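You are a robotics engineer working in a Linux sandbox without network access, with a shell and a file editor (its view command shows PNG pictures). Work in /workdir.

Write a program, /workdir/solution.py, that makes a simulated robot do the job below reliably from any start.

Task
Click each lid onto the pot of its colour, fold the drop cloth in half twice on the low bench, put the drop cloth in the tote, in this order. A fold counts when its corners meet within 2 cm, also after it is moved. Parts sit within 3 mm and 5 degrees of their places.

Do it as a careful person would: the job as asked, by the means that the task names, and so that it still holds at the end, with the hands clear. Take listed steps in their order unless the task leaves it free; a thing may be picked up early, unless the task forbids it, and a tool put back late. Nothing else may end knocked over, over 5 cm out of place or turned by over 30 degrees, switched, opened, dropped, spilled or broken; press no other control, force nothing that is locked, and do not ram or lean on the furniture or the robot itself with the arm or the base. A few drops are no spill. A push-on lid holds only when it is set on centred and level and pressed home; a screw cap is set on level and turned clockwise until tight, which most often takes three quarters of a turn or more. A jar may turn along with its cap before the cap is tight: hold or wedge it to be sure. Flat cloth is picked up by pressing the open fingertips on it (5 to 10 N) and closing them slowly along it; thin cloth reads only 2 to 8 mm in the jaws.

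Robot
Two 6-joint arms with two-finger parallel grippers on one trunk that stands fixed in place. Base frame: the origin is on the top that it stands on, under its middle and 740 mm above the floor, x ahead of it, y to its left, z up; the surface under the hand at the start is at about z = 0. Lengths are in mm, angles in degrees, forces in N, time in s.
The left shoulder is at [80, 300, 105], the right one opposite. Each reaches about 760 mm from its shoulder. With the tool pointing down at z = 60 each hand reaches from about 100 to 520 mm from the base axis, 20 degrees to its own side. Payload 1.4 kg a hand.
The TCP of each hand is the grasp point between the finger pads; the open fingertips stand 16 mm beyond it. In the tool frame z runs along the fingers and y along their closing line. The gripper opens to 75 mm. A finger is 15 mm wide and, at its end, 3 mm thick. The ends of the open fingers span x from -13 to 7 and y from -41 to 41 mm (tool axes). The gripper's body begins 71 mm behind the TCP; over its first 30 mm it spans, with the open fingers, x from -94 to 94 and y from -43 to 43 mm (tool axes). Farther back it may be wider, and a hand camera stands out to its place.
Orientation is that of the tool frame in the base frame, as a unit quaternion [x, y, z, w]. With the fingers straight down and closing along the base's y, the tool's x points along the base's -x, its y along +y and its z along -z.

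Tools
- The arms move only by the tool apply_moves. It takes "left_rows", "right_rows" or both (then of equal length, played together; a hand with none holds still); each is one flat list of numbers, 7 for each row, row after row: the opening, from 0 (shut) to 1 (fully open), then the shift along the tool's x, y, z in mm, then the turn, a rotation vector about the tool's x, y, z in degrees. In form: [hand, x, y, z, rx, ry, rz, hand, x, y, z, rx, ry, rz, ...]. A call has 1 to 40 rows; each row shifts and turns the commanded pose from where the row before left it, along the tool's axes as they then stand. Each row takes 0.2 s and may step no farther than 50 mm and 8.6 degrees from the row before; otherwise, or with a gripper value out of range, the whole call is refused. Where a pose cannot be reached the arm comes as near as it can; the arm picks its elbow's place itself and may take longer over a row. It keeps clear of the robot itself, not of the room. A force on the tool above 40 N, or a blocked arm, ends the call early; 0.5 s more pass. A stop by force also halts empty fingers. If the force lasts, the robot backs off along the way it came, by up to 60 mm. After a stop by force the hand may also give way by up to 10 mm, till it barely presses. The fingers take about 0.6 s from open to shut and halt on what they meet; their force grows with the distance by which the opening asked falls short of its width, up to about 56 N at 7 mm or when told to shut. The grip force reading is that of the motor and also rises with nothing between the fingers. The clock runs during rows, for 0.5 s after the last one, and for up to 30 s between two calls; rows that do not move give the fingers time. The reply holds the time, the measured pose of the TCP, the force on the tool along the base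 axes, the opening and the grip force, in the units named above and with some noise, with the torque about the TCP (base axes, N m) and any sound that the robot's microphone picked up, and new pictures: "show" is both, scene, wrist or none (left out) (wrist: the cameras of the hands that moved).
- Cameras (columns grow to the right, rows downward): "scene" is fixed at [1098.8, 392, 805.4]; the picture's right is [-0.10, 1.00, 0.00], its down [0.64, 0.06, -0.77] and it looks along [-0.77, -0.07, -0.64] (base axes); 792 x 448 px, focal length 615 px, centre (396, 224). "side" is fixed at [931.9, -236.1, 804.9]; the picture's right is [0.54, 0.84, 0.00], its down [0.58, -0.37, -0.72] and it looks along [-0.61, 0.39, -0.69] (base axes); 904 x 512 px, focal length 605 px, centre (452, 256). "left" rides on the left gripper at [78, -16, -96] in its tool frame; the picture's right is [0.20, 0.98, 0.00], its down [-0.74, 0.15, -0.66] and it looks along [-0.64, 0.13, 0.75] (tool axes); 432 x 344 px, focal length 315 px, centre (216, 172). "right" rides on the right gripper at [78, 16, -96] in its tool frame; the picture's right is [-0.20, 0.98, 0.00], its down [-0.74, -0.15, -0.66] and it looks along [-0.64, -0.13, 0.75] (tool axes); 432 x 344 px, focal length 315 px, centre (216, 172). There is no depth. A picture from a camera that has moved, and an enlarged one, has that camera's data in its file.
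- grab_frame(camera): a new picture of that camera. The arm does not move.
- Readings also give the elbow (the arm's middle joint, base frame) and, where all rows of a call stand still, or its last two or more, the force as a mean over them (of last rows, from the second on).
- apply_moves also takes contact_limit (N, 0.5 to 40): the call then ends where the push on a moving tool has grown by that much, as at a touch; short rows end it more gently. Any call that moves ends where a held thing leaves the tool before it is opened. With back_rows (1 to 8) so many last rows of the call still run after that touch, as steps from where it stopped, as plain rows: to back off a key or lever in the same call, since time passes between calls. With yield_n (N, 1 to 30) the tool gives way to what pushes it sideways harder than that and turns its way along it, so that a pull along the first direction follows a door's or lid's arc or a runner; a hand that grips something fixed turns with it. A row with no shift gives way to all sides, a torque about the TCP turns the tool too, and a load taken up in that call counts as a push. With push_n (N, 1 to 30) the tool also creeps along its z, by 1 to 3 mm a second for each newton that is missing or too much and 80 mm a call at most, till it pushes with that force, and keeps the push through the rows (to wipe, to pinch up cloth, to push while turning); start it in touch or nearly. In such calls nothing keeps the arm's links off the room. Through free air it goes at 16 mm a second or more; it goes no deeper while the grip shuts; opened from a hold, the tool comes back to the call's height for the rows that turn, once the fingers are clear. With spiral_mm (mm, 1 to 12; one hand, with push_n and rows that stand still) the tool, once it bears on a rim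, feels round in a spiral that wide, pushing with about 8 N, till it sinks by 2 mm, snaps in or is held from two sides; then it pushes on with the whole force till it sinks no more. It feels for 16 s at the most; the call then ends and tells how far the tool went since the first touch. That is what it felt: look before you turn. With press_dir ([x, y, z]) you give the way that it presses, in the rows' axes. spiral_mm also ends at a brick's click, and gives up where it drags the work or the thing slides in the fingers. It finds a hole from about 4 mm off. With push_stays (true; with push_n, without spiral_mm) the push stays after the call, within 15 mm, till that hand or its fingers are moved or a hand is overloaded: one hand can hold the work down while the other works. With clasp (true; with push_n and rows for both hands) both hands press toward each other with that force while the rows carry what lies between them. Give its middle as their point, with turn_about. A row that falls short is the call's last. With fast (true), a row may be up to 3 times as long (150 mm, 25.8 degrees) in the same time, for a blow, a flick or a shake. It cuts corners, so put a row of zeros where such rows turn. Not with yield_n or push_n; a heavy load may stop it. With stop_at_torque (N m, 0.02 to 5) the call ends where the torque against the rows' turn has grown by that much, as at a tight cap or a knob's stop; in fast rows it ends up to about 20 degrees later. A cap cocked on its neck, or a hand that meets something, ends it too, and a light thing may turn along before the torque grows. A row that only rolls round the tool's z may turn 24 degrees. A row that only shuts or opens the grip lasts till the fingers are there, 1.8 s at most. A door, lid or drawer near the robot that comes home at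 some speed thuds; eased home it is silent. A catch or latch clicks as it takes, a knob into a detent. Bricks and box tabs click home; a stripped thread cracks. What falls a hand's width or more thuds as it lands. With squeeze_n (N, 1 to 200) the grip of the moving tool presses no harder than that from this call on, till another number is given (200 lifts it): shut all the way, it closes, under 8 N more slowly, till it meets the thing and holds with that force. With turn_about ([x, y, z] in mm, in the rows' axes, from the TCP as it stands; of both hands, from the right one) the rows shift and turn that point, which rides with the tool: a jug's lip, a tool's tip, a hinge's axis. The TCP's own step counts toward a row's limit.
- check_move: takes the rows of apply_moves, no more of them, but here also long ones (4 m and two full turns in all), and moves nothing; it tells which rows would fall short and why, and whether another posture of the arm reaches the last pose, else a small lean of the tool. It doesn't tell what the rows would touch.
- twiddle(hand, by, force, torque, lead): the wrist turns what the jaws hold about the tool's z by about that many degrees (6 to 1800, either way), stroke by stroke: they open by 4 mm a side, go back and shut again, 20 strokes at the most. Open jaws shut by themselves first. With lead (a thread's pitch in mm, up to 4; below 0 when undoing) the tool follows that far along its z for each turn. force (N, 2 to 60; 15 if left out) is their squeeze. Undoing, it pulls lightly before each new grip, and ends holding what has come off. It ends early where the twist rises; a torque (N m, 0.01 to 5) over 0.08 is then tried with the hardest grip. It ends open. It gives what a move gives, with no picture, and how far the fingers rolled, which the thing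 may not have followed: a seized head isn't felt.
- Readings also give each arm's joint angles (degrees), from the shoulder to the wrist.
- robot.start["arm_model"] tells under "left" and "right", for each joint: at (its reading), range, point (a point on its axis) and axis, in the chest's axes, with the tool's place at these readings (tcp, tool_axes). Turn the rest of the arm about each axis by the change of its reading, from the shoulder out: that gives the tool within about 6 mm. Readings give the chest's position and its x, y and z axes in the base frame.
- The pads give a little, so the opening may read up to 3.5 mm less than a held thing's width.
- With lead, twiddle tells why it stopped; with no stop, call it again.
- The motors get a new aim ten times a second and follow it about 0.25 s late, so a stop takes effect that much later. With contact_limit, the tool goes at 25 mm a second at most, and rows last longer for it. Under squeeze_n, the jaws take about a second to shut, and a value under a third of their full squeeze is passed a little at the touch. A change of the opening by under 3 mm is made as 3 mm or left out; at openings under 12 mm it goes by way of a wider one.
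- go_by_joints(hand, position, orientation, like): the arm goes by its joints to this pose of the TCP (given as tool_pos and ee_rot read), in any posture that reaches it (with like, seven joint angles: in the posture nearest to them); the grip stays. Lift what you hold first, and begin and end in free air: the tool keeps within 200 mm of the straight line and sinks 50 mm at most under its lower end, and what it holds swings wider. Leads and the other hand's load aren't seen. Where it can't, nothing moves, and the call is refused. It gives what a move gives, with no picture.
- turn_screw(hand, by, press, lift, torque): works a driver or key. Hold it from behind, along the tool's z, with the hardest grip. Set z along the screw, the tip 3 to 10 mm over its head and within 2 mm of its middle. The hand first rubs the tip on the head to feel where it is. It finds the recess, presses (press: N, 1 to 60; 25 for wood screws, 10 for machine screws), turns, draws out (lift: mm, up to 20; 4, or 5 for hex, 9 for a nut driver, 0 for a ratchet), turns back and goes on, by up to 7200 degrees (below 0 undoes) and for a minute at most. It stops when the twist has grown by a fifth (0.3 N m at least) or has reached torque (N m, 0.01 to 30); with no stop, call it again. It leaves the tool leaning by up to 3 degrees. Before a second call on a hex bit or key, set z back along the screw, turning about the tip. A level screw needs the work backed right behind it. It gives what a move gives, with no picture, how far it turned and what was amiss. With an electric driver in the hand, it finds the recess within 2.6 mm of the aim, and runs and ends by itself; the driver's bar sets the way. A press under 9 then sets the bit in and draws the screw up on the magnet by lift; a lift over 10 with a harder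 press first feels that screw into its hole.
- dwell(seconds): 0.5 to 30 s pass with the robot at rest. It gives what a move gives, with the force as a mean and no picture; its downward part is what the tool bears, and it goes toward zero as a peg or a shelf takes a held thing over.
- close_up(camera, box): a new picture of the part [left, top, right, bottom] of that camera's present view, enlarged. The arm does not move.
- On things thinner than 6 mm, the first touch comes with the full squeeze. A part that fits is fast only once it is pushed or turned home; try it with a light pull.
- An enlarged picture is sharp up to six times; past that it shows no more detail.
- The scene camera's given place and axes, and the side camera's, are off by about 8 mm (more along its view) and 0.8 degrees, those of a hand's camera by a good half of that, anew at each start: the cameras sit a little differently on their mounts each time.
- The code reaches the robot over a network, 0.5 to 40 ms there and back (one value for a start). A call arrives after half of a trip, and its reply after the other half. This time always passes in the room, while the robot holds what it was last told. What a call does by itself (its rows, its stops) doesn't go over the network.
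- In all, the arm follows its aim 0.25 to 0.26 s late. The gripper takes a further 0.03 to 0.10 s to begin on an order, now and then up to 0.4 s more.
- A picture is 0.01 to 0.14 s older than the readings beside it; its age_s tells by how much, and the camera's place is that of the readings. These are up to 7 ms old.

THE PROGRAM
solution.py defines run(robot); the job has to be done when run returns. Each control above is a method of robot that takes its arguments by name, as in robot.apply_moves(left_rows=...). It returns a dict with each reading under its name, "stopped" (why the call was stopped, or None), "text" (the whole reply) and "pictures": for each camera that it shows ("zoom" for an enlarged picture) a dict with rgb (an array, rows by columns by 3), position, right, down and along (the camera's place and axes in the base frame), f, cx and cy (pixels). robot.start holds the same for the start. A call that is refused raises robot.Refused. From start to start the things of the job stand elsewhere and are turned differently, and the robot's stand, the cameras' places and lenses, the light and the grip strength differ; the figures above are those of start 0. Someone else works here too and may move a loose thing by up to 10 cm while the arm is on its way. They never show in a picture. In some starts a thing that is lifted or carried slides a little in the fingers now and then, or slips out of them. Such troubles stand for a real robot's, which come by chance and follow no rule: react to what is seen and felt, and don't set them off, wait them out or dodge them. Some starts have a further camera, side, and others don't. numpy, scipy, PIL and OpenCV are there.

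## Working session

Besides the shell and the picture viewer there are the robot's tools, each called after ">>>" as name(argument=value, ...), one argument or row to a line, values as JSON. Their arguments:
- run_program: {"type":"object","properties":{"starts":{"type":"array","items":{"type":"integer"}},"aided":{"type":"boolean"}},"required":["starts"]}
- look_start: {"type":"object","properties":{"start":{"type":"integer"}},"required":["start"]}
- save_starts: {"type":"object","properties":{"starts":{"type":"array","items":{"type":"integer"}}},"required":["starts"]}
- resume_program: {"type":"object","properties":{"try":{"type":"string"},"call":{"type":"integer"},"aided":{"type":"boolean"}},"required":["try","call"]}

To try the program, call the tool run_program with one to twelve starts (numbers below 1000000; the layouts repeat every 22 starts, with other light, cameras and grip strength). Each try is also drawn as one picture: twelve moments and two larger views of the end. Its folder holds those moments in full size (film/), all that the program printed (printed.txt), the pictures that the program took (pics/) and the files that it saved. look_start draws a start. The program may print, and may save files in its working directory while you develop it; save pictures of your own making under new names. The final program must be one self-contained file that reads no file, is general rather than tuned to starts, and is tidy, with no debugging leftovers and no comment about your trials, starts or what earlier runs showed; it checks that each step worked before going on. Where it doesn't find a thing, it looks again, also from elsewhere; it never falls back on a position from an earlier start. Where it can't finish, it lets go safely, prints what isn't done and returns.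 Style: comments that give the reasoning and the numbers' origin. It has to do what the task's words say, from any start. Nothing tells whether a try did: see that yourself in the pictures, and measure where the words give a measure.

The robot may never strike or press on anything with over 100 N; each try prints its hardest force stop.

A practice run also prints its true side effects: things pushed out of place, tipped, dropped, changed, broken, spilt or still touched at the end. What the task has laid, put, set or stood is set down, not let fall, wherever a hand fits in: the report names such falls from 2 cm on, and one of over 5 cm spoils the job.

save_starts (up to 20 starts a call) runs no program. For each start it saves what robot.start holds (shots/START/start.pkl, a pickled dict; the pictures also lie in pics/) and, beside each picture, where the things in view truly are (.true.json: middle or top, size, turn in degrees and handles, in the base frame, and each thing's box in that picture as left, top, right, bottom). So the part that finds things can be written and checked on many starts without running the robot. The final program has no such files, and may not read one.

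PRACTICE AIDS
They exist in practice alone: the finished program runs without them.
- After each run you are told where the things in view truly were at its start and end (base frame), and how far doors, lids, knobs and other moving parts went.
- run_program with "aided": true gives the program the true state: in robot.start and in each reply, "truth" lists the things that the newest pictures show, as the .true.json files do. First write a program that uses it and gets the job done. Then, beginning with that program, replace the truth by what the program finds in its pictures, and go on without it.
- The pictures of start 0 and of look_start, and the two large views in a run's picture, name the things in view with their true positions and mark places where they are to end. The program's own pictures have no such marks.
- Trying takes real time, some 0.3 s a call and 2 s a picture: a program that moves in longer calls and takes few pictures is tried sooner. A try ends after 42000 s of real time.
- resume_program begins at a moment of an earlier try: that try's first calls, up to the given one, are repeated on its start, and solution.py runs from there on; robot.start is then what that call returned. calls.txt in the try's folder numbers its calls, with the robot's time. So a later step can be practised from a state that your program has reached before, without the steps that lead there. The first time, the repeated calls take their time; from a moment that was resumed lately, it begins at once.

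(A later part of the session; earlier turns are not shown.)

View /workdir/view/a.png

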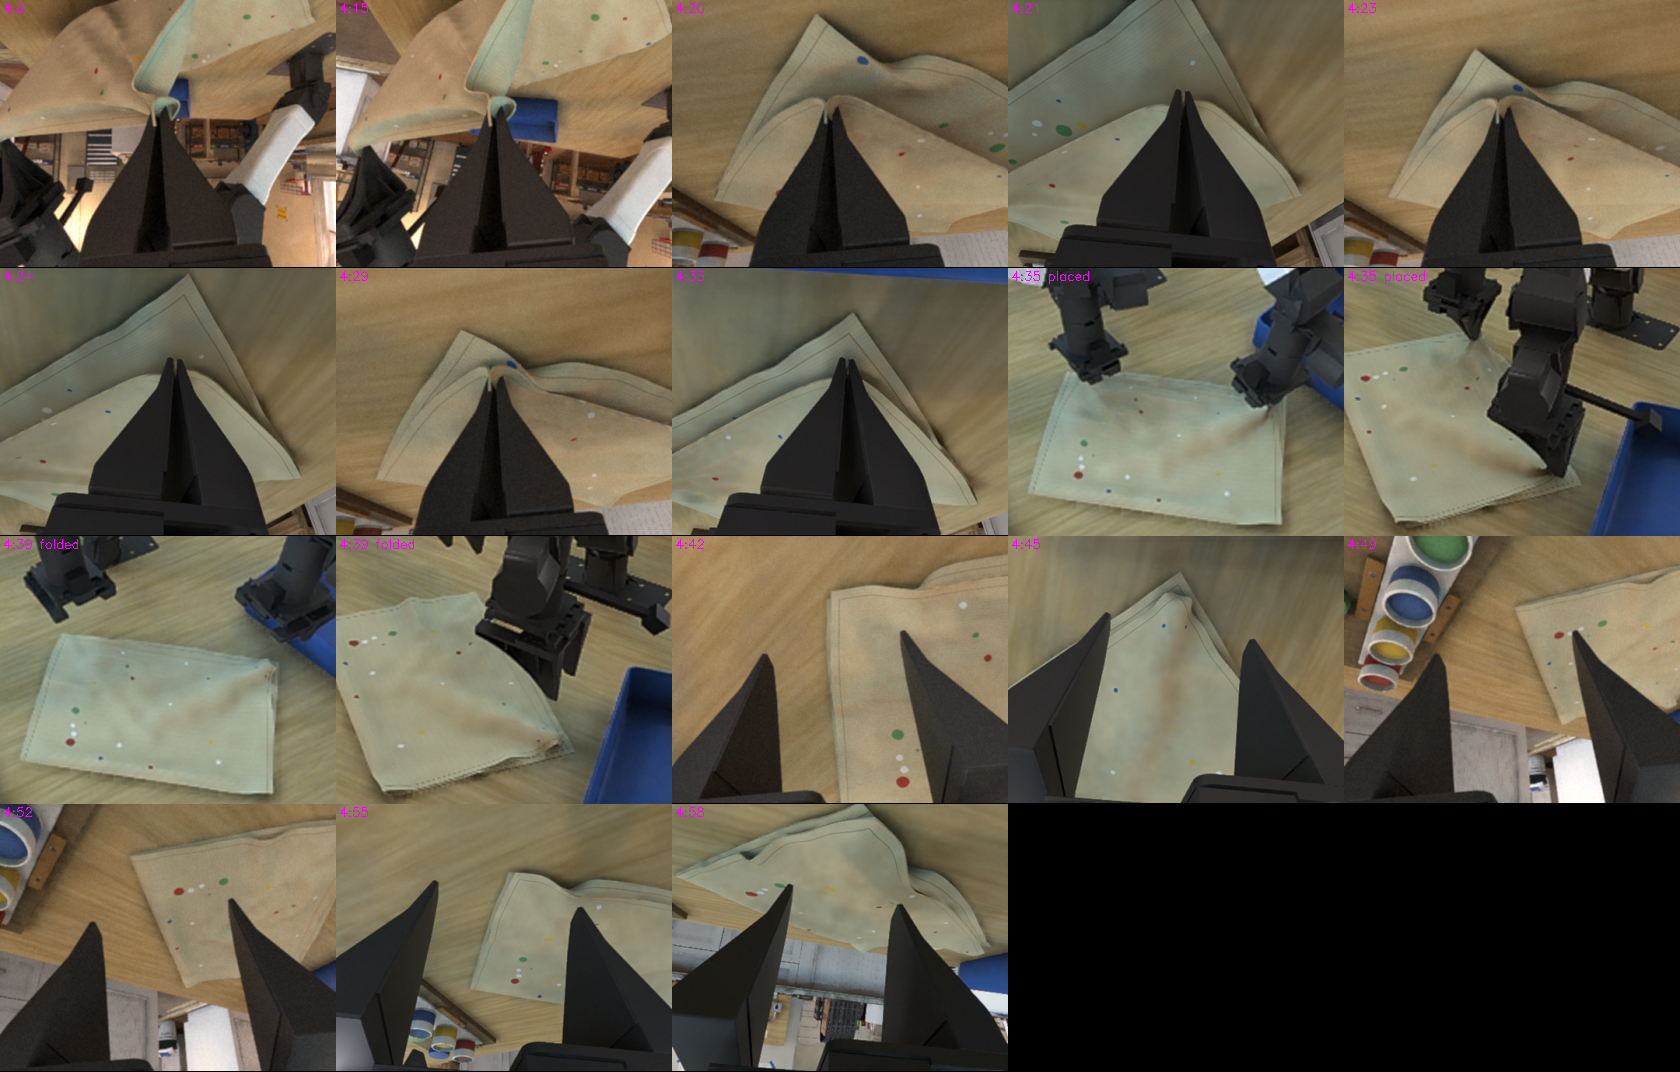

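```bash
cd /workdir && python3 - <<'EOF'
import json,glob
for n in (0,1,2,4,6,19,26,33):
    f=glob.glob(f'shots/{n}/pics/*scene.true.json')[0]
    d=json.load(open(f));d=d if isinstance(d,list) else d.get('things',d)
    t=[t for t in d if t['name']=='drop cloth'][0]
    print(n,{k:v for k,v in t.items() if k not in('name','box','own_corners')})
EOF
cat > dev/tc.py <<'EOF'
"""tc.py RUN regex cols [half_mm]: hand shots with the true corners drawn, cropped round the corner nearest the middle"""
from kept import *
import re
cols=int(sys.argv[3]);half=float(sys.argv[4]) if len(sys.argv)>4 else 60;W=1680//cols
ims=[]
for s in shots(sys.argv[1]):
    t='%s %s'%(s.name,s.tag)
    if not s.hand or s.corners is None or not re.search(sys.argv[2],t): continue
    C=np.array(s.corners,float);u=s.pixel(C);k=np.linalg.norm(u-[216,90],axis=1).argmin();c=u[k]+[0,25]
    z=W/2/(half/s.mm_per_pixel(C[k]))
    im=cv2.warpAffine(s.rgb,np.array([[z,0,W/2-z*c[0]],[0,z,W/2-z*c[1]]]),(W,W),flags=cv2.INTER_CUBIC)
    for j in range(4):
        p=tuple(map(int,np.clip((u[j]-c)*z+W/2,-99,999)));cv2.circle(im,p,3,(255,0,0),1);cv2.putText(im,str(j),(p[0]+4,p[1]),0,.4,(255,0,0),1)
    ims.append(label(im,t[4:]))
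print(len(ims));sheet(ims,cols,'/workdir/view/a.png')
EOF
python3 dev/tc.py 045_start4 ':(23|24|29|33|42|45|55|58) ' 4
```

```text
0 {'centre': [383.0, 276.0, 29.0], 'corners': [[468.0, 184.0, 1.0], [447.0, 317.0, 32.0], [292.0, 377.0, 1.0], [316.0, 182.0, 6.0]], 'top_z': 94.0, 'lies_open': 0.16}
1 {'centre': [443.0, -222.0, 27.0], 'corners': [[507.0, -320.0, 5.0], [425.0, -117.0, 28.0], [364.0, -109.0, 21.0], [375.0, -333.0, 18.0]], 'top_z': 74.0, 'lies_open': 0.15}
2 {'centre': [401.0, -169.0, 26.0], 'corners': [[503.0, -208.0, 11.0], [357.0, -32.0, 31.0], [345.0, -44.0, 2.0], [353.0, -279.0, 1.0]], 'top_z': 75.0, 'lies_open': 0.16}
4 {'centre': [460.0, 177.0, 26.0], 'corners': [[465.0, 40.0, 17.0], [500.0, 247.0, 14.0], [385.0, 292.0, 18.0], [391.0, 42.0, 1.0]], 'top_z': 83.0, 'lies_open': 0.17}
6 {'centre': [420.0, -156.0, 30.0], 'corners': [[526.0, -175.0, 61.0], [376.0, -22.0, 1.0], [335.0, -104.0, 41.0], [397.0, -294.0, 9.0]], 'top_z': 83.0, 'lies_open': 0.15}
19 {'centre': [352.0, 167.0, 27.0], 'corners': [[443.0, 117.0, 9.0], [311.0, 299.0, 18.0], [292.0, 277.0, 1.0], [304.0, 37.0, 3.0]], 'top_z': 85.0, 'lies_open': 0.15}
26 {'centre': [460.0, 177.0, 26.0], 'corners': [[465.0, 40.0, 17.0], [500.0, 247.0, 14.0], [385.0, 292.0, 18.0], [391.0, 42.0, 1.0]], 'top_z': 83.0, 'lies_open': 0.17}
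33 {'centre': [388.0, 212.0, 31.0], 'corners': [[464.0, 125.0, 13.0], [384.0, 348.0, 28.0], [333.0, 333.0, 1.0], [333.0, 95.0, 13.0]], 'top_z': 93.0, 'lies_open': 0.14}
8
```

View /workdir/view/a.png

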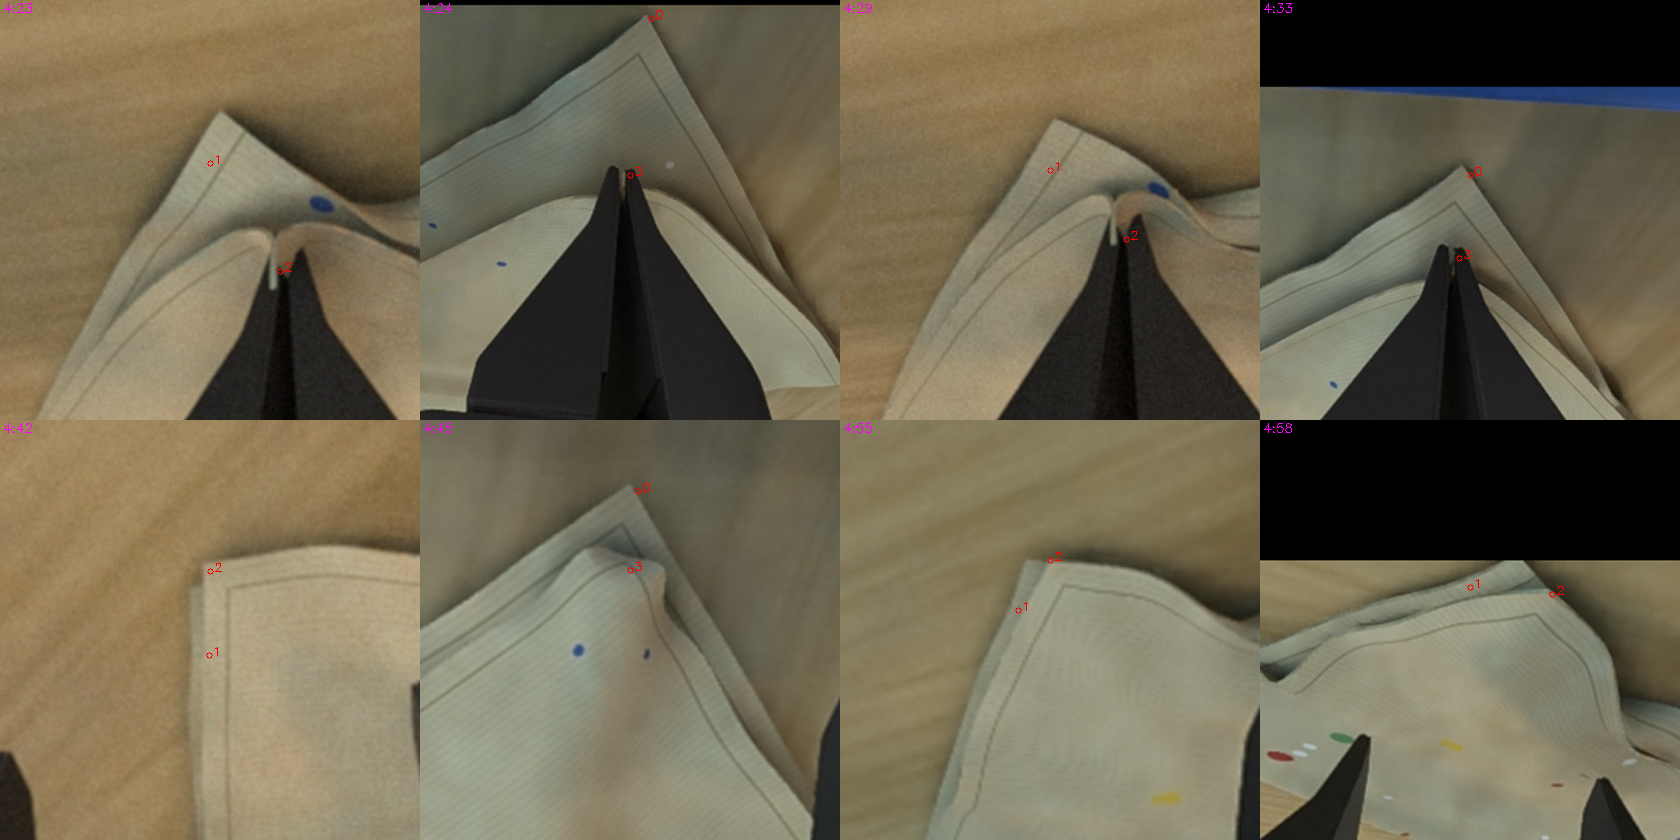

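```bash
cd /workdir && sed -n '/^class Arm/,$p' src/a_core.py | sed -n '110,200p'; cat > dev/t1.py <<'EOF'
from pl import *
from lib import *
m=state('045_start4',lib.Folder,'once');print(m.board_pose, m.lids['red'].place if 'red' in m.lids else m.lids.keys())
arm=m.far;inward=96*DEG;place=np.array([365.6,3.4,1])+20*along(inward)
for off in (-30,-15,0,15):
  for lean in (0,10,20,30,40):
    tool=tool_axes(inward+off*DEG,lean*DEG);q=arm.for_tip(place,tool)
    print(off,lean,arm.room_in_joints(q)/DEG,m.clearance(arm,q,57,touch=30),m.room_for_fingers(place,tool,57),m.gap_between(arm,q))
EOF
cd dev && python3 t1.py
```

```text
        """The lowest and the highest true angles that leave the joints this margin."""
        return self.true_angles(self.low + margin), self.true_angles(self.high - margin)

    def room_in_joints(self, q):
        """The least angle to a joint's end; negative where q is out of reach."""
        reading = self.read_angles(q)
        room = np.minimum(reading - self.low, self.high - reading).min(-1)
        return np.where(np.isnan(room), -1.0, room)

    def friction(self, q):
        """How far each joint trails a slow aim. Measured by moving to and fro: the
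        shoulder's share grows with the arm's reach, as its load does."""
        reach = norm((self.chain(q)[0][..., 3, :] - self.base)[..., :2])
        trail = np.zeros(np.shape(q)) + [0.2, 0, 0.8, 0.8, 0.9, 0.8]
        trail[..., 1] = np.clip(reach / 500 + 0.3, 0.5, 1.4)
        return trail * DEG

    def jacobian(self, q, point):
        points, axes, _ = self.chain(q)
        return np.cross(axes, point - points[:6]).T

    def hand_bulk(self, opening):
        """Spheres (x, y, z, radius; tool axes) that fill fingers, body and camera."""
        spheres = [(78, -16 * self.side, -100, 17), (40, -8 * self.side, -110, 10),
                   (-44, 0, -105, 34), (-44, 0, -150, 34)]
        for sign in (-1, 1):
            # A finger is a wedge: (z, its two edges in x, its thickness).
            for z, back, front, thick in ((14.5, 0, 5, 3), (6, -6, 5, 5), (-4, -13, 4, 7),
                                          (-18, -23, 2, 11), (-35, -36, -2, 18),
                                          (-55, -62, -8, 26)):
                for x in (back, front):
                    spheres.append((x, sign * (opening + thick) / 2, z, thick / 2))
            spheres += [(x, sign * y, -80, 13) for x in (-80, -45, -10)
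                        for y in (20, max(40, opening / 2 + 22))]
        return np.array(spheres, float)

    def bulk(self, q, opening=None):
        """Centres and radii of spheres that fill the arm; the links' come first."""
        points, axes, tool = self.chain(q)
        shoulder, elbow, pitch, wrist = (points[..., i, :] for i in (1, 2, 3, 4))
        links = [shoulder + (elbow - shoulder) * t for t in (0, 0.25, 0.5, 0.75, 1)]
        links += [elbow + (pitch - elbow) * t for t in (0.25, 0.5, 0.75, 1)]
        links += [wrist, wrist + 50 * axes[..., 4, :]]
        hand = self.hand_bulk(self.grip * JAW if opening is None else opening)
        placed = points[..., 6:, :] + hand[:, :3] @ np.swapaxes(tool, -1, -2)
        radii = np.r_[50, 40, 40, 42, 52, 45, 42, 42, 48, 36, 36, hand[:, 3]]
        return np.concatenate([np.stack(links, -2), placed], -2), radii


LINK_SPHERES = 11
# The spheres of Arm.bulk in convex groups: links, the hand's body, then the two fingers.
ARM_PARTS = [np.r_[0:5], np.r_[4:9], np.r_[8:11], np.r_[9:11, 13:15, 27:33, 45:51],
             np.r_[11:13], np.r_[15:27], np.r_[33:45]]

(array([ 415., -136.,    0.]), np.float64(-3.1409826084242187)) [ 365. -216.   12.]
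-30 0 17.36260789708376 30.99999999999997 60.97037724563228 81.09945480385088
-30 10 35.46612897439512 30.62991527418439 60.97037724563228 108.45080317217983
-30 20 51.847420648111466 14.026433586144194 60.97037724563228 134.67021745527072
-30 30 67.93490256592382 -7.543360214613138 60.97037724563228 154.6436640360148
-30 40 57.10294593848273 -20.84922194120404 60.97037724563228 175.85544221456954
-15 0 18.65528182407467 30.999999999999915 69.10372652668445 77.31048806377038
-15 10 34.418003986917114 30.629915274184363 69.10372652668445 107.41174609090217
-15 20 48.77419705139762 13.321790764588659 69.10372652668445 141.2515805162397
-15 30 62.84462042473694 -7.543360214613145 69.10372652668445 169.40512571488028
-15 40 61.835874645494215 -20.575257991197834 69.10372652668445 191.25473683308178
0 0 20.46455342254363 31.0 70.82997149553006 77.62571649159486
0 10 32.80833697002256 30.62991527418442 70.82997149553006 107.51345621672547
0 20 44.03968969139346 13.163729356220784 70.82997149553006 141.0736399361846
0 30 54.8731442358735 -7.373927508504877 70.82997149553006 171.3152459575753
0 40 56.25165170955718 -17.132809426901787 70.82997149553006 189.9395717721543
15 0 22.561146274586243 31.00000000000003 62.57898147260573 81.93202287904296
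15 10 30.728121837281837 30.629915274184413 62.57898147260573 108.77752982967442
15 20 37.92169107331176 13.01995891424042 62.57898147260573 139.94114815437632
15 30 44.43181772173504 -7.3739275085048845 62.57898147260573 159.91886662058323
15 40 50.13259127755954 -21.466435401882265 62.57898147260573 176.93855745807966
```

```bash
cd /workdir; wc -l src/*.py; cat src/a_core.py
```

```text
   312 src/a_core.py
   271 src/b_motion.py
   382 src/c_sight.py
   383 src/d_survey.py
   248 src/e_lids.py
   203 src/f_hands.py
   199 src/g_chart.py
   474 src/h_spread.py
   282 src/i_fold.py
  2754 total
import itertools
from contextlib import suppress
from functools import cached_property

import cv2
import numpy as np
from scipy.ndimage import binary_fill_holes, map_coordinates
from scipy.spatial.transform import Rotation

# ----------------------------------------------------------------------------
# Geometry (mm and radians; base frame, the bench top is z = 0)
# ----------------------------------------------------------------------------

DEG = np.pi / 180
UP = np.array([0.0, 0.0, 1.0])
DOWN = np.diag([-1.0, 1.0, -1.0])  # tool axes: fingers down, closing along y


class Trouble(Exception):
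    """A step has not worked; the text says why."""


def unit(v):
    v = np.asarray(v, float)
    return v / np.maximum(np.linalg.norm(v, axis=-1, keepdims=True), 1e-9)


def norm(v):
    return np.linalg.norm(v, axis=-1)


def turn(axis, angle):
    """Rotation matrices about coordinate axis 0, 1 or 2."""
    angle = np.asarray(angle, float)
    i, j = (axis + 1) % 3, (axis + 2) % 3
    m = np.zeros(angle.shape + (3, 3))
    m[..., axis, axis] = 1
    m[..., i, i] = m[..., j, j] = np.cos(angle)
    m[..., j, i] = np.sin(angle)
    m[..., i, j] = -np.sin(angle)
    return m


def from_rotvec(v):
    return Rotation.from_rotvec(v).as_matrix()


def to_rotvec(m):
    return Rotation.from_matrix(m).as_rotvec()


def heading(v):
    v = np.asarray(v, float)
    return np.arctan2(v[..., 1], v[..., 0])


def along(angle):
    """Level unit vectors with these headings."""
    angle = np.asarray(angle, float)
    return np.stack([np.cos(angle), np.sin(angle), 0 * angle], -1)


def wrap(angle):
    return (angle + np.pi) % (2 * np.pi) - np.pi


def at_height(p, z):
    p = np.asarray(p, float)
    return np.stack([p[..., 0], p[..., 1], z + 0 * p[..., 0]], -1)


def tool_axes(yaw, lean=0.0, swing=0.0):
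    """The hand turned by yaw about the vertical, its tips leant ahead about the
    closing line and swung sideways."""
    return turn(2, yaw) @ turn(1, -np.asarray(lean, float)) @ turn(0, swing) @ DOWN


def grid(*axes):
    return [a.ravel() for a in np.meshgrid(*axes, indexing="ij")]


def box_corners(centre, half):
    signs = np.array(list(itertools.product((-1, 1), repeat=3)))
    return np.asarray(centre, float) + signs * half


class Unknown:
    """Numbers for the pictures to settle: what is expected, and how far off they may be."""

    def __init__(self, give, expected=0.0):
        self.give = np.array(give, float)
        self.expected = np.zeros(len(give)) + expected
        self.value = self.expected.copy()


class View:
    """A picture with its pinhole camera; axes has the rows right, down, along."""

    def __init__(self, picture):
        self.rgb = picture["rgb"]
        self.size = np.array(self.rgb.shape[1::-1])
        self.f = picture["f"]
        self.centre = np.array([picture["cx"], picture["cy"]]) - 0.5
        u, _, v = np.linalg.svd([picture["right"], picture["down"], picture["along"]])
        self.told = np.array(picture["position"], float), u @ v
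        self.place, self.axes = self.told

    def pixel(self, points):
        q = (np.asarray(points, float) - self.place) @ self.axes.T
        return self.centre + self.f * q[..., :2] / np.maximum(q[..., 2:], 1.0)

    def ray(self, pixels):
        xy = (np.asarray(pixels, float) - self.centre) / self.f
        return unit(np.concatenate([xy, np.ones_like(xy[..., :1])], -1) @ self.axes)

    def on_level(self, pixels, z):
        d = self.ray(pixels)
        return self.place + d * ((z - self.place[2]) / np.minimum(d[..., 2], -1e-3))[..., None]

    def shows(self, points, border=2):
        u = self.pixel(points)
        return np.all((u > border) & (u < self.size - 1 - border), -1)

    def sample(self, image, points):
        """The image's values at these places in the room, 0 outside the picture."""
        u = self.pixel(points)
        return map_coordinates(image, [u[..., 1], u[..., 0]], order=1)

    def mm_per_pixel(self, point):
        return norm(point - self.place) / self.f


# ----------------------------------------------------------------------------
# One arm: kinematics, the error of its readings, its bulk
# ----------------------------------------------------------------------------

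# Link sizes from robot.start["arm_model"]. The six angles are base yaw, shoulder,
# elbow, wrist pitch, wrist swing and roll, all 0 with the upper arm upright and
# the fingers down.
SHOULDER_OUT, UPPER_ARM, FOREARM, WRIST_DROP = 20.0, 264.0, np.array([245.0, 0, 60]), 74.0
WRIST_TO_TCP = np.array([44.0, 0, 166.3])
TIP = np.array([3.0, 0, 16])  # middle of the fingers' ends, tool axes
JAW = 75.0
# Joint springs in N mm per radian, from motor torque over lag when pressing.
STIFFNESS = np.array([80.0, 80, 80, 10, 10, 10]) * 1000
BACKLASH = 0.25 * DEG  # of the base joint, behind its encoder
USUAL_POSTURE = np.array([0, 22, -10, -12, 0, 0]) * DEG


class Arm:
    def __init__(self, name, reply):
        self.name = name
        self.side = 1 if name == "left" else -1
        yaw = sorted([148 * self.side, -173 * self.side])
        # The elbow is kept 19 degrees short of straight, where the arm is singular.
        self.low = np.array([yaw[0], -88, -57, -178, -88, -118]) * DEG
        self.high = np.array([yaw[1], 118, 85, -2, 88, 118]) * DEG
        # Found by the survey: joint offsets (6), their slopes over the angle (6), the shift (3)
        # and turn (3) of the camera on its mount, and the TCP's error in the usual posture (3).
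        # That error is small however large the offsets are, so they shift the base against it.
        self.errors = Unknown(np.repeat([3 * DEG, 0.7 * DEG, 5, 0.5 * DEG, 5], [6, 6, 3, 3, 3]))
        self.lever = np.zeros((3, 6))
        self.lever = self.jacobian(USUAL_POSTURE, self.forward(USUAL_POSTURE)[0])
        self.blur = 6.0  # how far the fingers may be from where its camera expects them
        self.local = np.zeros(6)  # what the latest close look adds to the error model
        self.slack = 0.0
        self.read(reply)
        self.aim = self.reading.copy()  # what the motors are told
        self.lead = np.zeros(6)  # the part of the aim that only overcomes friction
        self.grip = min(self.opening / JAW, 1.0)
        self.wish = DOWN  # the tool's axes while it carries cloth, as far as the joints allow
        self.hold = None  # how it holds the cloth
        self.dropped = self.base  # where it last let go of the cloth

    @property
    def drift(self):
        return self.errors.value[18:] - self.lever @ self.errors.value[:6]

    @property
    def base(self):
        return self.drift + [60, 300 * self.side, 105]

    def read(self, reply):
        place = reply[self.name + "_tool_pos"] + self.drift
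        axes = Rotation.from_quat(reply[self.name + "_ee_rot"]).as_matrix()
        self.reading = self.inverse(place, axes, clip=True)
        self.opening = reply[self.name + "_opening"]
        self.squeeze = reply[self.name + "_gripper_force"]

    def chain(self, q):
        """Points on the six joints and the TCP, the joints' axes, and the tool's axes."""
        q = np.asarray(q, float)
        r1 = turn(2, q[..., 0])
        r2 = r1 @ turn(1, q[..., 1])
        r3 = r2 @ turn(1, q[..., 2])
        r4 = r3 @ turn(1, q[..., 3])
        r5 = r4 @ turn(0, q[..., 4])
        tool = r5 @ turn(2, q[..., 5]) @ DOWN
        base = self.base
        shoulder = base + SHOULDER_OUT * r1[..., 0]
        elbow = shoulder + UPPER_ARM * r2[..., 2]
        pitch = elbow + r3 @ FOREARM
        wrist = pitch - WRIST_DROP * r4[..., 2]
        points = [base + 0 * wrist, shoulder, elbow, pitch, wrist, wrist,
                  wrist + tool @ WRIST_TO_TCP]
        axes = [r1[..., 2], r1[..., 1], r1[..., 1], r1[..., 1], r4[..., 0], r5[..., 2]]
        return np.stack(points, -2), np.stack(axes, -2), tool

    def forward(self, q):
        points, _, tool = self.chain(q)
        return points[..., 6, :], tool

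    def inverse(self, place, tool, clip=False):
        """Joint angles, elbow up, for TCP poses; NaN where the arm is too short."""
        wrist = place - tool @ WRIST_TO_TCP - self.base
        yaw = heading(wrist)
        m = turn(2, -yaw) @ tool @ DOWN
        pitch = np.arctan2(m[..., 0, 2], m[..., 2, 2])
        out = norm(wrist[..., :2]) - SHOULDER_OUT + WRIST_DROP * np.sin(pitch)
        up = wrist[..., 2] + WRIST_DROP * np.cos(pitch)
        fore = norm(FOREARM)
        cos = (out ** 2 + up ** 2 - UPPER_ARM ** 2 - fore ** 2) / (2 * UPPER_ARM * fore)
        bend = np.arccos(np.clip(cos, -1, 1))
        if not clip:
            bend = np.where(np.abs(cos) > 1, np.nan, bend)
        shoulder = np.arctan2(out, up) - np.arctan2(fore * np.sin(bend),
                                                    UPPER_ARM + fore * np.cos(bend))
        elbow = bend - np.arctan2(FOREARM[0], FOREARM[2])
        return np.stack([yaw, shoulder, elbow, pitch - shoulder - elbow,
                         np.arcsin(np.clip(-m[..., 1, 2], -1, 1)),
                         np.arctan2(m[..., 1, 0], m[..., 1, 1])], -1)

    def for_tip(self, tip, tool):
        return self.inverse(tip - tool @ TIP, tool)

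    def true_angles(self, reading):
        offset, slope = self.errors.value[:12].reshape(2, 6)
        return reading + offset + slope * (reading - USUAL_POSTURE)

    def read_angles(self, q):
        offset, slope = self.errors.value[:12].reshape(2, 6)
        return (q - self.local - offset + slope * USUAL_POSTURE) / (1 + slope)

    @property
    def q(self):
        """Where the links truly are."""
        return self.true_angles(self.reading) + self.local - [self.slack, 0, 0, 0, 0, 0]

    @property
    def pose(self):
        return self.forward(self.q)

    @property
    def tip(self):
        place, tool = self.pose
        return place + tool @ TIP

    def ends(self, margin):
        """The lowest and the highest true angles that leave the joints this margin."""
        return self.true_angles(self.low + margin), self.true_angles(self.high - margin)

    def room_in_joints(self, q):
        """The least angle to a joint's end; negative where q is out of reach."""
        reading = self.read_angles(q)
        room = np.minimum(reading - self.low, self.high - reading).min(-1)
        return np.where(np.isnan(room), -1.0, room)

    def friction(self, q):
        """How far each joint trails a slow aim. Measured by moving to and fro: the
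        shoulder's share grows with the arm's reach, as its load does."""
        reach = norm((self.chain(q)[0][..., 3, :] - self.base)[..., :2])
        trail = np.zeros(np.shape(q)) + [0.2, 0, 0.8, 0.8, 0.9, 0.8]
        trail[..., 1] = np.clip(reach / 500 + 0.3, 0.5, 1.4)
        return trail * DEG

    def jacobian(self, q, point):
        points, axes, _ = self.chain(q)
        return np.cross(axes, point - points[:6]).T

    def hand_bulk(self, opening):
        """Spheres (x, y, z, radius; tool axes) that fill fingers, body and camera."""
        spheres = [(78, -16 * self.side, -100, 17), (40, -8 * self.side, -110, 10),
                   (-44, 0, -105, 34), (-44, 0, -150, 34)]
        for sign in (-1, 1):
            # A finger is a wedge: (z, its two edges in x, its thickness).
            for z, back, front, thick in ((14.5, 0, 5, 3), (6, -6, 5, 5), (-4, -13, 4, 7),
                                          (-18, -23, 2, 11), (-35, -36, -2, 18),
                                          (-55, -62, -8, 26)):
                for x in (back, front):
                    spheres.append((x, sign * (opening + thick) / 2, z, thick / 2))
            spheres += [(x, sign * y, -80, 13) for x in (-80, -45, -10)
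                        for y in (20, max(40, opening / 2 + 22))]
        return np.array(spheres, float)

    def bulk(self, q, opening=None):
        """Centres and radii of spheres that fill the arm; the links' come first."""
        points, axes, tool = self.chain(q)
        shoulder, elbow, pitch, wrist = (points[..., i, :] for i in (1, 2, 3, 4))
        links = [shoulder + (elbow - shoulder) * t for t in (0, 0.25, 0.5, 0.75, 1)]
        links += [elbow + (pitch - elbow) * t for t in (0.25, 0.5, 0.75, 1)]
        links += [wrist, wrist + 50 * axes[..., 4, :]]
        hand = self.hand_bulk(self.grip * JAW if opening is None else opening)
        placed = points[..., 6:, :] + hand[:, :3] @ np.swapaxes(tool, -1, -2)
        radii = np.r_[50, 40, 40, 42, 52, 45, 42, 42, 48, 36, 36, hand[:, 3]]
        return np.concatenate([np.stack(links, -2), placed], -2), radii


LINK_SPHERES = 11
# The spheres of Arm.bulk in convex groups: links, the hand's body, then the two fingers.
ARM_PARTS = [np.r_[0:5], np.r_[4:9], np.r_[8:11], np.r_[9:11, 13:15, 27:33, 45:51],
             np.r_[11:13], np.r_[15:27], np.r_[33:45]]
```

```bash
cd /workdir; cat src/b_motion.py
```

```text
# ----------------------------------------------------------------------------
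# Moving the arms
# ----------------------------------------------------------------------------

ROW_SHIFT, ROW_TURN = 49.0, 8.4 * DEG  # just under what apply_moves allows


def joint_line(q0, q1):
    steps = int(np.abs(q1 - q0).max() / (1.5 * DEG)) + 2
    return np.linspace(q0, q1, steps)


def pose_line(pose0, pose1, steps=None):
    """Places and tool axes on the straight way between two poses."""
    (p0, r0), (p1, r1) = pose0, pose1
    rotvec = to_rotvec(r0.T @ r1)
    steps = steps or int(max(norm(p1 - p0) / 5, norm(rotvec) / (1.5 * DEG))) + 2
    t = np.linspace(0, 1, steps)[:, None]
    return p0 + (p1 - p0) * t, r0 @ from_rotvec(rotvec * t)


def box_distance(points, centre, yaw, half):
    local = np.abs((points - centre) @ turn(2, yaw)) - half
    return norm(np.maximum(local, 0)) + np.minimum(local.max(-1), 0)


def post_distance(points, centre, radius, top):
    """Distance to an upright cylinder that stands on the bench."""
    out = norm(points[..., :2] - centre[:2]) - radius
    up = points[..., 2] - top
    return np.hypot(np.maximum(out, 0), np.maximum(up, 0)) + np.minimum(np.maximum(out, up), 0)


class Mover:
    """Plays paths of true joint angles, and knows what the arms may run into."""

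    def __init__(self, robot):
        self.robot = robot
        self.reply = robot.start
        self.left, self.right = Arm("left", robot.start), Arm("right", robot.start)
        self.arms = (self.left, self.right)
        self.things = []  # each has a method distance(points)
        self.sounds = ""
        self.stop = None  # why the last move was cut short

    def other(self, arm):
        return self.right if arm is self.left else self.left

    # -- clearance ------------------------------------------------------------

    def clearance(self, arm, q, opening=None, ignore=(), touch=0.0):
        """The arm's least gap to the things, the bench and the robot's fixed parts. The
        fingertips' gap to the bench counts as wider by touch."""
        q = np.nan_to_num(q)
        centres, radii = arm.bulk(q, opening)
        gap = centres[..., 2] + touch * (radii < 6)
        for thing in self.things:
            if thing not in ignore:
                gap = np.minimum(gap, thing.distance(centres))
        # The trunk is a post on a foot. A higher bench with bottles stands behind it. The
        # radii include the 25 mm or so by which check_move keeps off the robot's own parts.
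        origin = np.zeros(3)
        gap = np.minimum(gap, post_distance(centres, origin, 85, 115))
        gap = np.minimum(gap, post_distance(centres, origin, 50, 1500))
        gap = np.minimum(gap, centres[..., 0] + 140)
        gap = np.minimum(gap, post_distance(centres, self.other(arm).base, 75, 170))
        own = post_distance(centres[..., LINK_SPHERES:, :], arm.base, 78, 170)
        upper = norm(centres[..., LINK_SPHERES:, None, :] - centres[..., None, 1:4, :])
        own = np.minimum(own, upper.min(-1) - 62)
        # The two spheres at the shoulder never leave the arm's own foot.
        return np.minimum((gap - radii)[..., 2:].min(-1), (own - radii[LINK_SPHERES:]).min(-1))

    def gap_between(self, arm, q, q_other=None):
        """The least gap between this arm at q and the other one."""
        other = self.other(arm)
        a, ra = arm.bulk(np.nan_to_num(q))
        b, rb = other.bulk(other.q if q_other is None else np.nan_to_num(q_other))
        keep = (ra > 8) | (ra < 2)  # the fingers' middles add nothing here
        d = norm(a[..., keep, None, :] - b[..., None, keep, :]) - ra[keep, None] - rb[keep]
        return d.min((-1, -2)) - 30  # the robot refuses to bring its arms nearer

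    def is_free(self, arm, q, gap=15.0, **options):
        q = np.asarray(q)
        free = np.atleast_1d(arm.room_in_joints(q) > 2.5 * DEG)
        q = np.atleast_2d(q)
        if free.any():
            free[free] = self.clearance(arm, q[free], **options) > gap
        if free.any():
            free[free] = self.gap_between(arm, q[free]) > 15
        return free

    # -- playing rows ---------------------------------------------------------

    def send(self, aims, grips=None, **options):
        """Takes each arm's aims, one a row. False if the robot stopped on the way."""
        count = len(next(iter(aims.values())))
        poses = {arm: arm.forward(np.vstack([arm.aim, aims[arm]])) for arm in aims}
        rows = {arm: [] for arm in aims}
        stride = 3 if options.get("fast") else 1
        for k in range(count):
            steps = {arm: (p[k + 1] - p[k], to_rotvec(r[k].T @ r[k + 1]))
                     for arm, (p, r) in poses.items()}
            parts = int(max(max(norm(shift) / ROW_SHIFT, norm(rotvec) / ROW_TURN)
                            for shift, rotvec in steps.values()) / stride) + 1
            for arm, (shift, rotvec) in steps.items():
                if grips and arm in grips:
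                    arm.grip = float(np.clip(grips[arm][k], 0, 1))
                for i in range(parts):
                    axes = poses[arm][1][k] @ from_rotvec(rotvec * i / parts)
                    rows[arm].append([arm.grip, *(shift @ axes / parts), *(rotvec / parts / DEG)])
        for first in range(0, len(next(iter(rows.values()))), 40):
            try:
                self.take(self.robot.apply_moves(**options, **{
                    arm.name + "_rows": np.round(rows[arm][first:first + 40], 4).ravel().tolist()
                    for arm in rows}))
                short = "out of reach" in self.reply["text"]
                self.stop = self.reply["stopped"] or ("out of reach" if short else None)
            except self.robot.Refused as refusal:
                self.stop = str(refusal)
                note('refused', refusal)
            if self.stop:
                for arm in aims:
                    self.reset_aim(arm)
                return False
        for arm in aims:
            arm.aim = np.array(aims[arm][-1])
        return True

    def reset_aim(self, arm):
        """After a stop the robot's own aim is unknown. Going to where the hand is sets it."""
        try:
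            self.take(self.robot.go_by_joints(
                hand=arm.name, position=self.reply[arm.name + "_tool_pos"],
                orientation=self.reply[arm.name + "_ee_rot"]))
        except self.robot.Refused:
            pass
        arm.aim, arm.lead = arm.reading.copy(), np.zeros(6)

    def take(self, reply):
        self.reply = reply
        self.sounds += " ".join(line for line in reply["text"].split("\n") if "heard" in line)
        for arm in self.arms:
            arm.read(reply)

    def follow(self, paths, speed=180.0, rest=0, ease=(2, 3)):
        """Plays paths of true joint angles (of equal length) together, at this speed of
        the TCP in mm/s, easing in and out over so many rows. Each joint's aim leads by its
        friction."""
        cost = 0
        for arm, path in paths.items():
            if arm.room_in_joints(path).min() < min(arm.room_in_joints(arm.q), 0) - 0.5 * DEG:
                raise Trouble(f"the {arm.name} arm cannot reach")
            place, tool = arm.forward(path)
            angle = norm(to_rotvec(np.swapaxes(tool[:-1], 1, 2) @ tool[1:]))
            angle = np.maximum(angle, np.abs(np.diff(path, axis=0)).max(1) / 1.5)
            cost = np.maximum(cost, np.maximum(norm(np.diff(place, axis=0)) / (0.2 * speed),
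                                               angle / (DEG * np.clip(speed / 25, 3, 7.5))))
        cost = np.r_[0, np.cumsum(cost + 1e-9)]
        rows = np.arange(1, int(cost[-1] + sum(ease) / 2) + 1)
        pace = np.minimum(1, np.minimum(rows / ease[0], rows[::-1] / ease[1]))
        marks = np.cumsum(pace) / pace.sum() * cost[-1]
        aims = {}
        for arm, path in paths.items():
            wanted = arm.read_angles(np.stack([np.interp(marks, cost, j) for j in path.T], 1))
            trail = arm.friction(wanted)
            trail[:, 0] += BACKLASH
            now = arm.reading - [arm.slack, 0, 0, 0, 0, 0]
            # What friction does not explain of the present lag is sag; it holds nearby.
            sag = np.clip(arm.aim - arm.reading - arm.lead, -1.5 * DEG, 1.5 * DEG)
            leads = []
            for step, most in zip(np.diff(np.vstack([now, wanted]), axis=0), trail):
                # The lead builds up over the first half degree of a joint's travel.
                arm.lead = np.clip(arm.lead + 4 * step, -most, most)
                arm.slack = np.clip(arm.slack + 4 * step[0], -BACKLASH, BACKLASH)
                leads.append(arm.lead)
            fade = np.exp(-norm(wanted - now) / (40 * DEG))[:, None]
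            aims[arm] = np.clip(wanted + leads + sag * fade, arm.low, arm.high)
            aims[arm] = np.vstack([aims[arm]] + [aims[arm][-1]] * rest)
        return self.send(aims)

    def wait(self, arm, rows=2):
        return self.send({arm: [arm.aim] * rows})

    def set_jaws(self, openings, rows=1):
        """Brings the jaws of these arms to these widths in so many rows."""
        grips = {arm: np.linspace(arm.grip, width / JAW, rows + 1)[1:]
                 for arm, width in openings.items()}
        return self.send({arm: [arm.aim] * rows for arm in openings}, grips)

    def straight(self, arm, place, tool=None, speed=120.0, rest=0):
        pose = arm.pose
        line = pose_line(pose, (place, pose[1] if tool is None else tool))
        return self.follow({arm: arm.inverse(*line)}, speed, rest)

    def nudge(self, arm, shift):
        """A small, exact shift of the fingertips by the three big joints. A joint that turns
        back must first wind its spring through the friction; that is done in parts, so that
        it does not overshoot."""
        step = np.linalg.solve(arm.jacobian(arm.q, arm.tip)[:, :3], shift)
        step[np.abs(step) < 0.04 * DEG] = 0
        way, most = np.sign(step), arm.friction(arm.q)[:3] + [BACKLASH, 0, 0]
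        wound = way * arm.lead[:3] / most
        lead = np.where(way == 0, arm.lead[:3], way * most * np.clip(wound + 0.25, 0.25, 1))
        start, before = arm.aim, arm.reading
        aim = start + np.r_[0.9 * step + lead - arm.lead[:3], 0, 0, 0]
        played = self.send({arm: [start + (aim - start) * t for t in (0.5, 0.85, 1, 1)]})
        moved = (arm.reading - before)[:3]
        slack = np.clip(arm.slack + moved[0], -BACKLASH, BACKLASH)
        moved[0] -= slack - arm.slack
        arm.slack = slack
        arm.lead[:3] = np.where(way * moved > 0.05 * DEG, way * most,
                                np.clip(lead + 0.9 * step, -most, most))
        return played

    def settle(self, arm, tip, tolerance=1.5, tries=4):
        for _ in range(tries):
            error = tip - arm.tip
            pushing = norm(self.reply[arm.name + "_force"]) > 12
            if norm(error) < tolerance or pushing or not self.nudge(arm, error):
                break

    def bear(self, arm, force, rest_aim, rows=3):
        """Winds the joints' springs so that the fingertips push with just this force. A
        plain shift of the soft arm into the work would also drag it sideways."""
        aim = rest_aim + arm.jacobian(arm.q, arm.tip).T @ force / STIFFNESS
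        return self.send({arm: np.linspace(arm.aim, aim, rows + 1)[1:]})

    # -- free travel ----------------------------------------------------------

    def route(self, arm, goal):
        """A clear path to the goal: the straight one in the joints, or over postures
        with the hand raised and drawn in."""
        start = arm.q

        def wide_enough(gaps, way):
            """25 mm, or near an end of the way as much as is there."""
            ends = np.minimum(gaps[0] + 0.1 * way, max(gaps[-1], 4) + 0.1 * (way[-1] - way))
            return np.all(gaps > np.minimum(25, ends - 4))

        def raised(q, shoulder, elbow):
            pitch = min(-8 * DEG, q[1:4].sum() - (shoulder + elbow) * DEG)
            return np.r_[q[0], shoulder * DEG, elbow * DEG, pitch, 0.5 * q[4], q[5]]

        def lifted(q, by):
            return q - np.array([0, by, by, -by / 2, 0, 0]) * DEG

        options = [[]]
        for by in (6, 12, 20):
            options += [[lifted((start + goal) / 2, by)], [lifted(start, by), lifted(goal, by)]]
        for posture in ((0, -15), (-20, 0), (-35, 15)):
            high = [raised(start, *posture), raised(goal, *posture)]
            options += [high, [lifted(start, 8), *high, lifted(goal, 8)]]
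        for vias in options:
            stops = [start, *(np.clip(via, *arm.ends(6 * DEG)) for via in vias), goal]
            path = np.vstack([joint_line(a, b) for a, b in zip(stops, stops[1:])])
            way = np.r_[0, np.cumsum(norm(np.diff(arm.forward(path)[0], axis=0)))]
            if (wide_enough(self.clearance(arm, path), way)
                    and wide_enough(self.gap_between(arm, path), way)):
                return path
        return None

    def travel(self, arm, goal, speed=240.0, rest=0):
        for _ in range(2):
            path = self.route(arm, goal)
            if path is None:
                raise Trouble(f"no clear way for the {arm.name} arm")
            if self.follow({arm: path}, speed, rest):
                return
        raise Trouble(f"the {arm.name} arm was stopped: {self.stop}")
```

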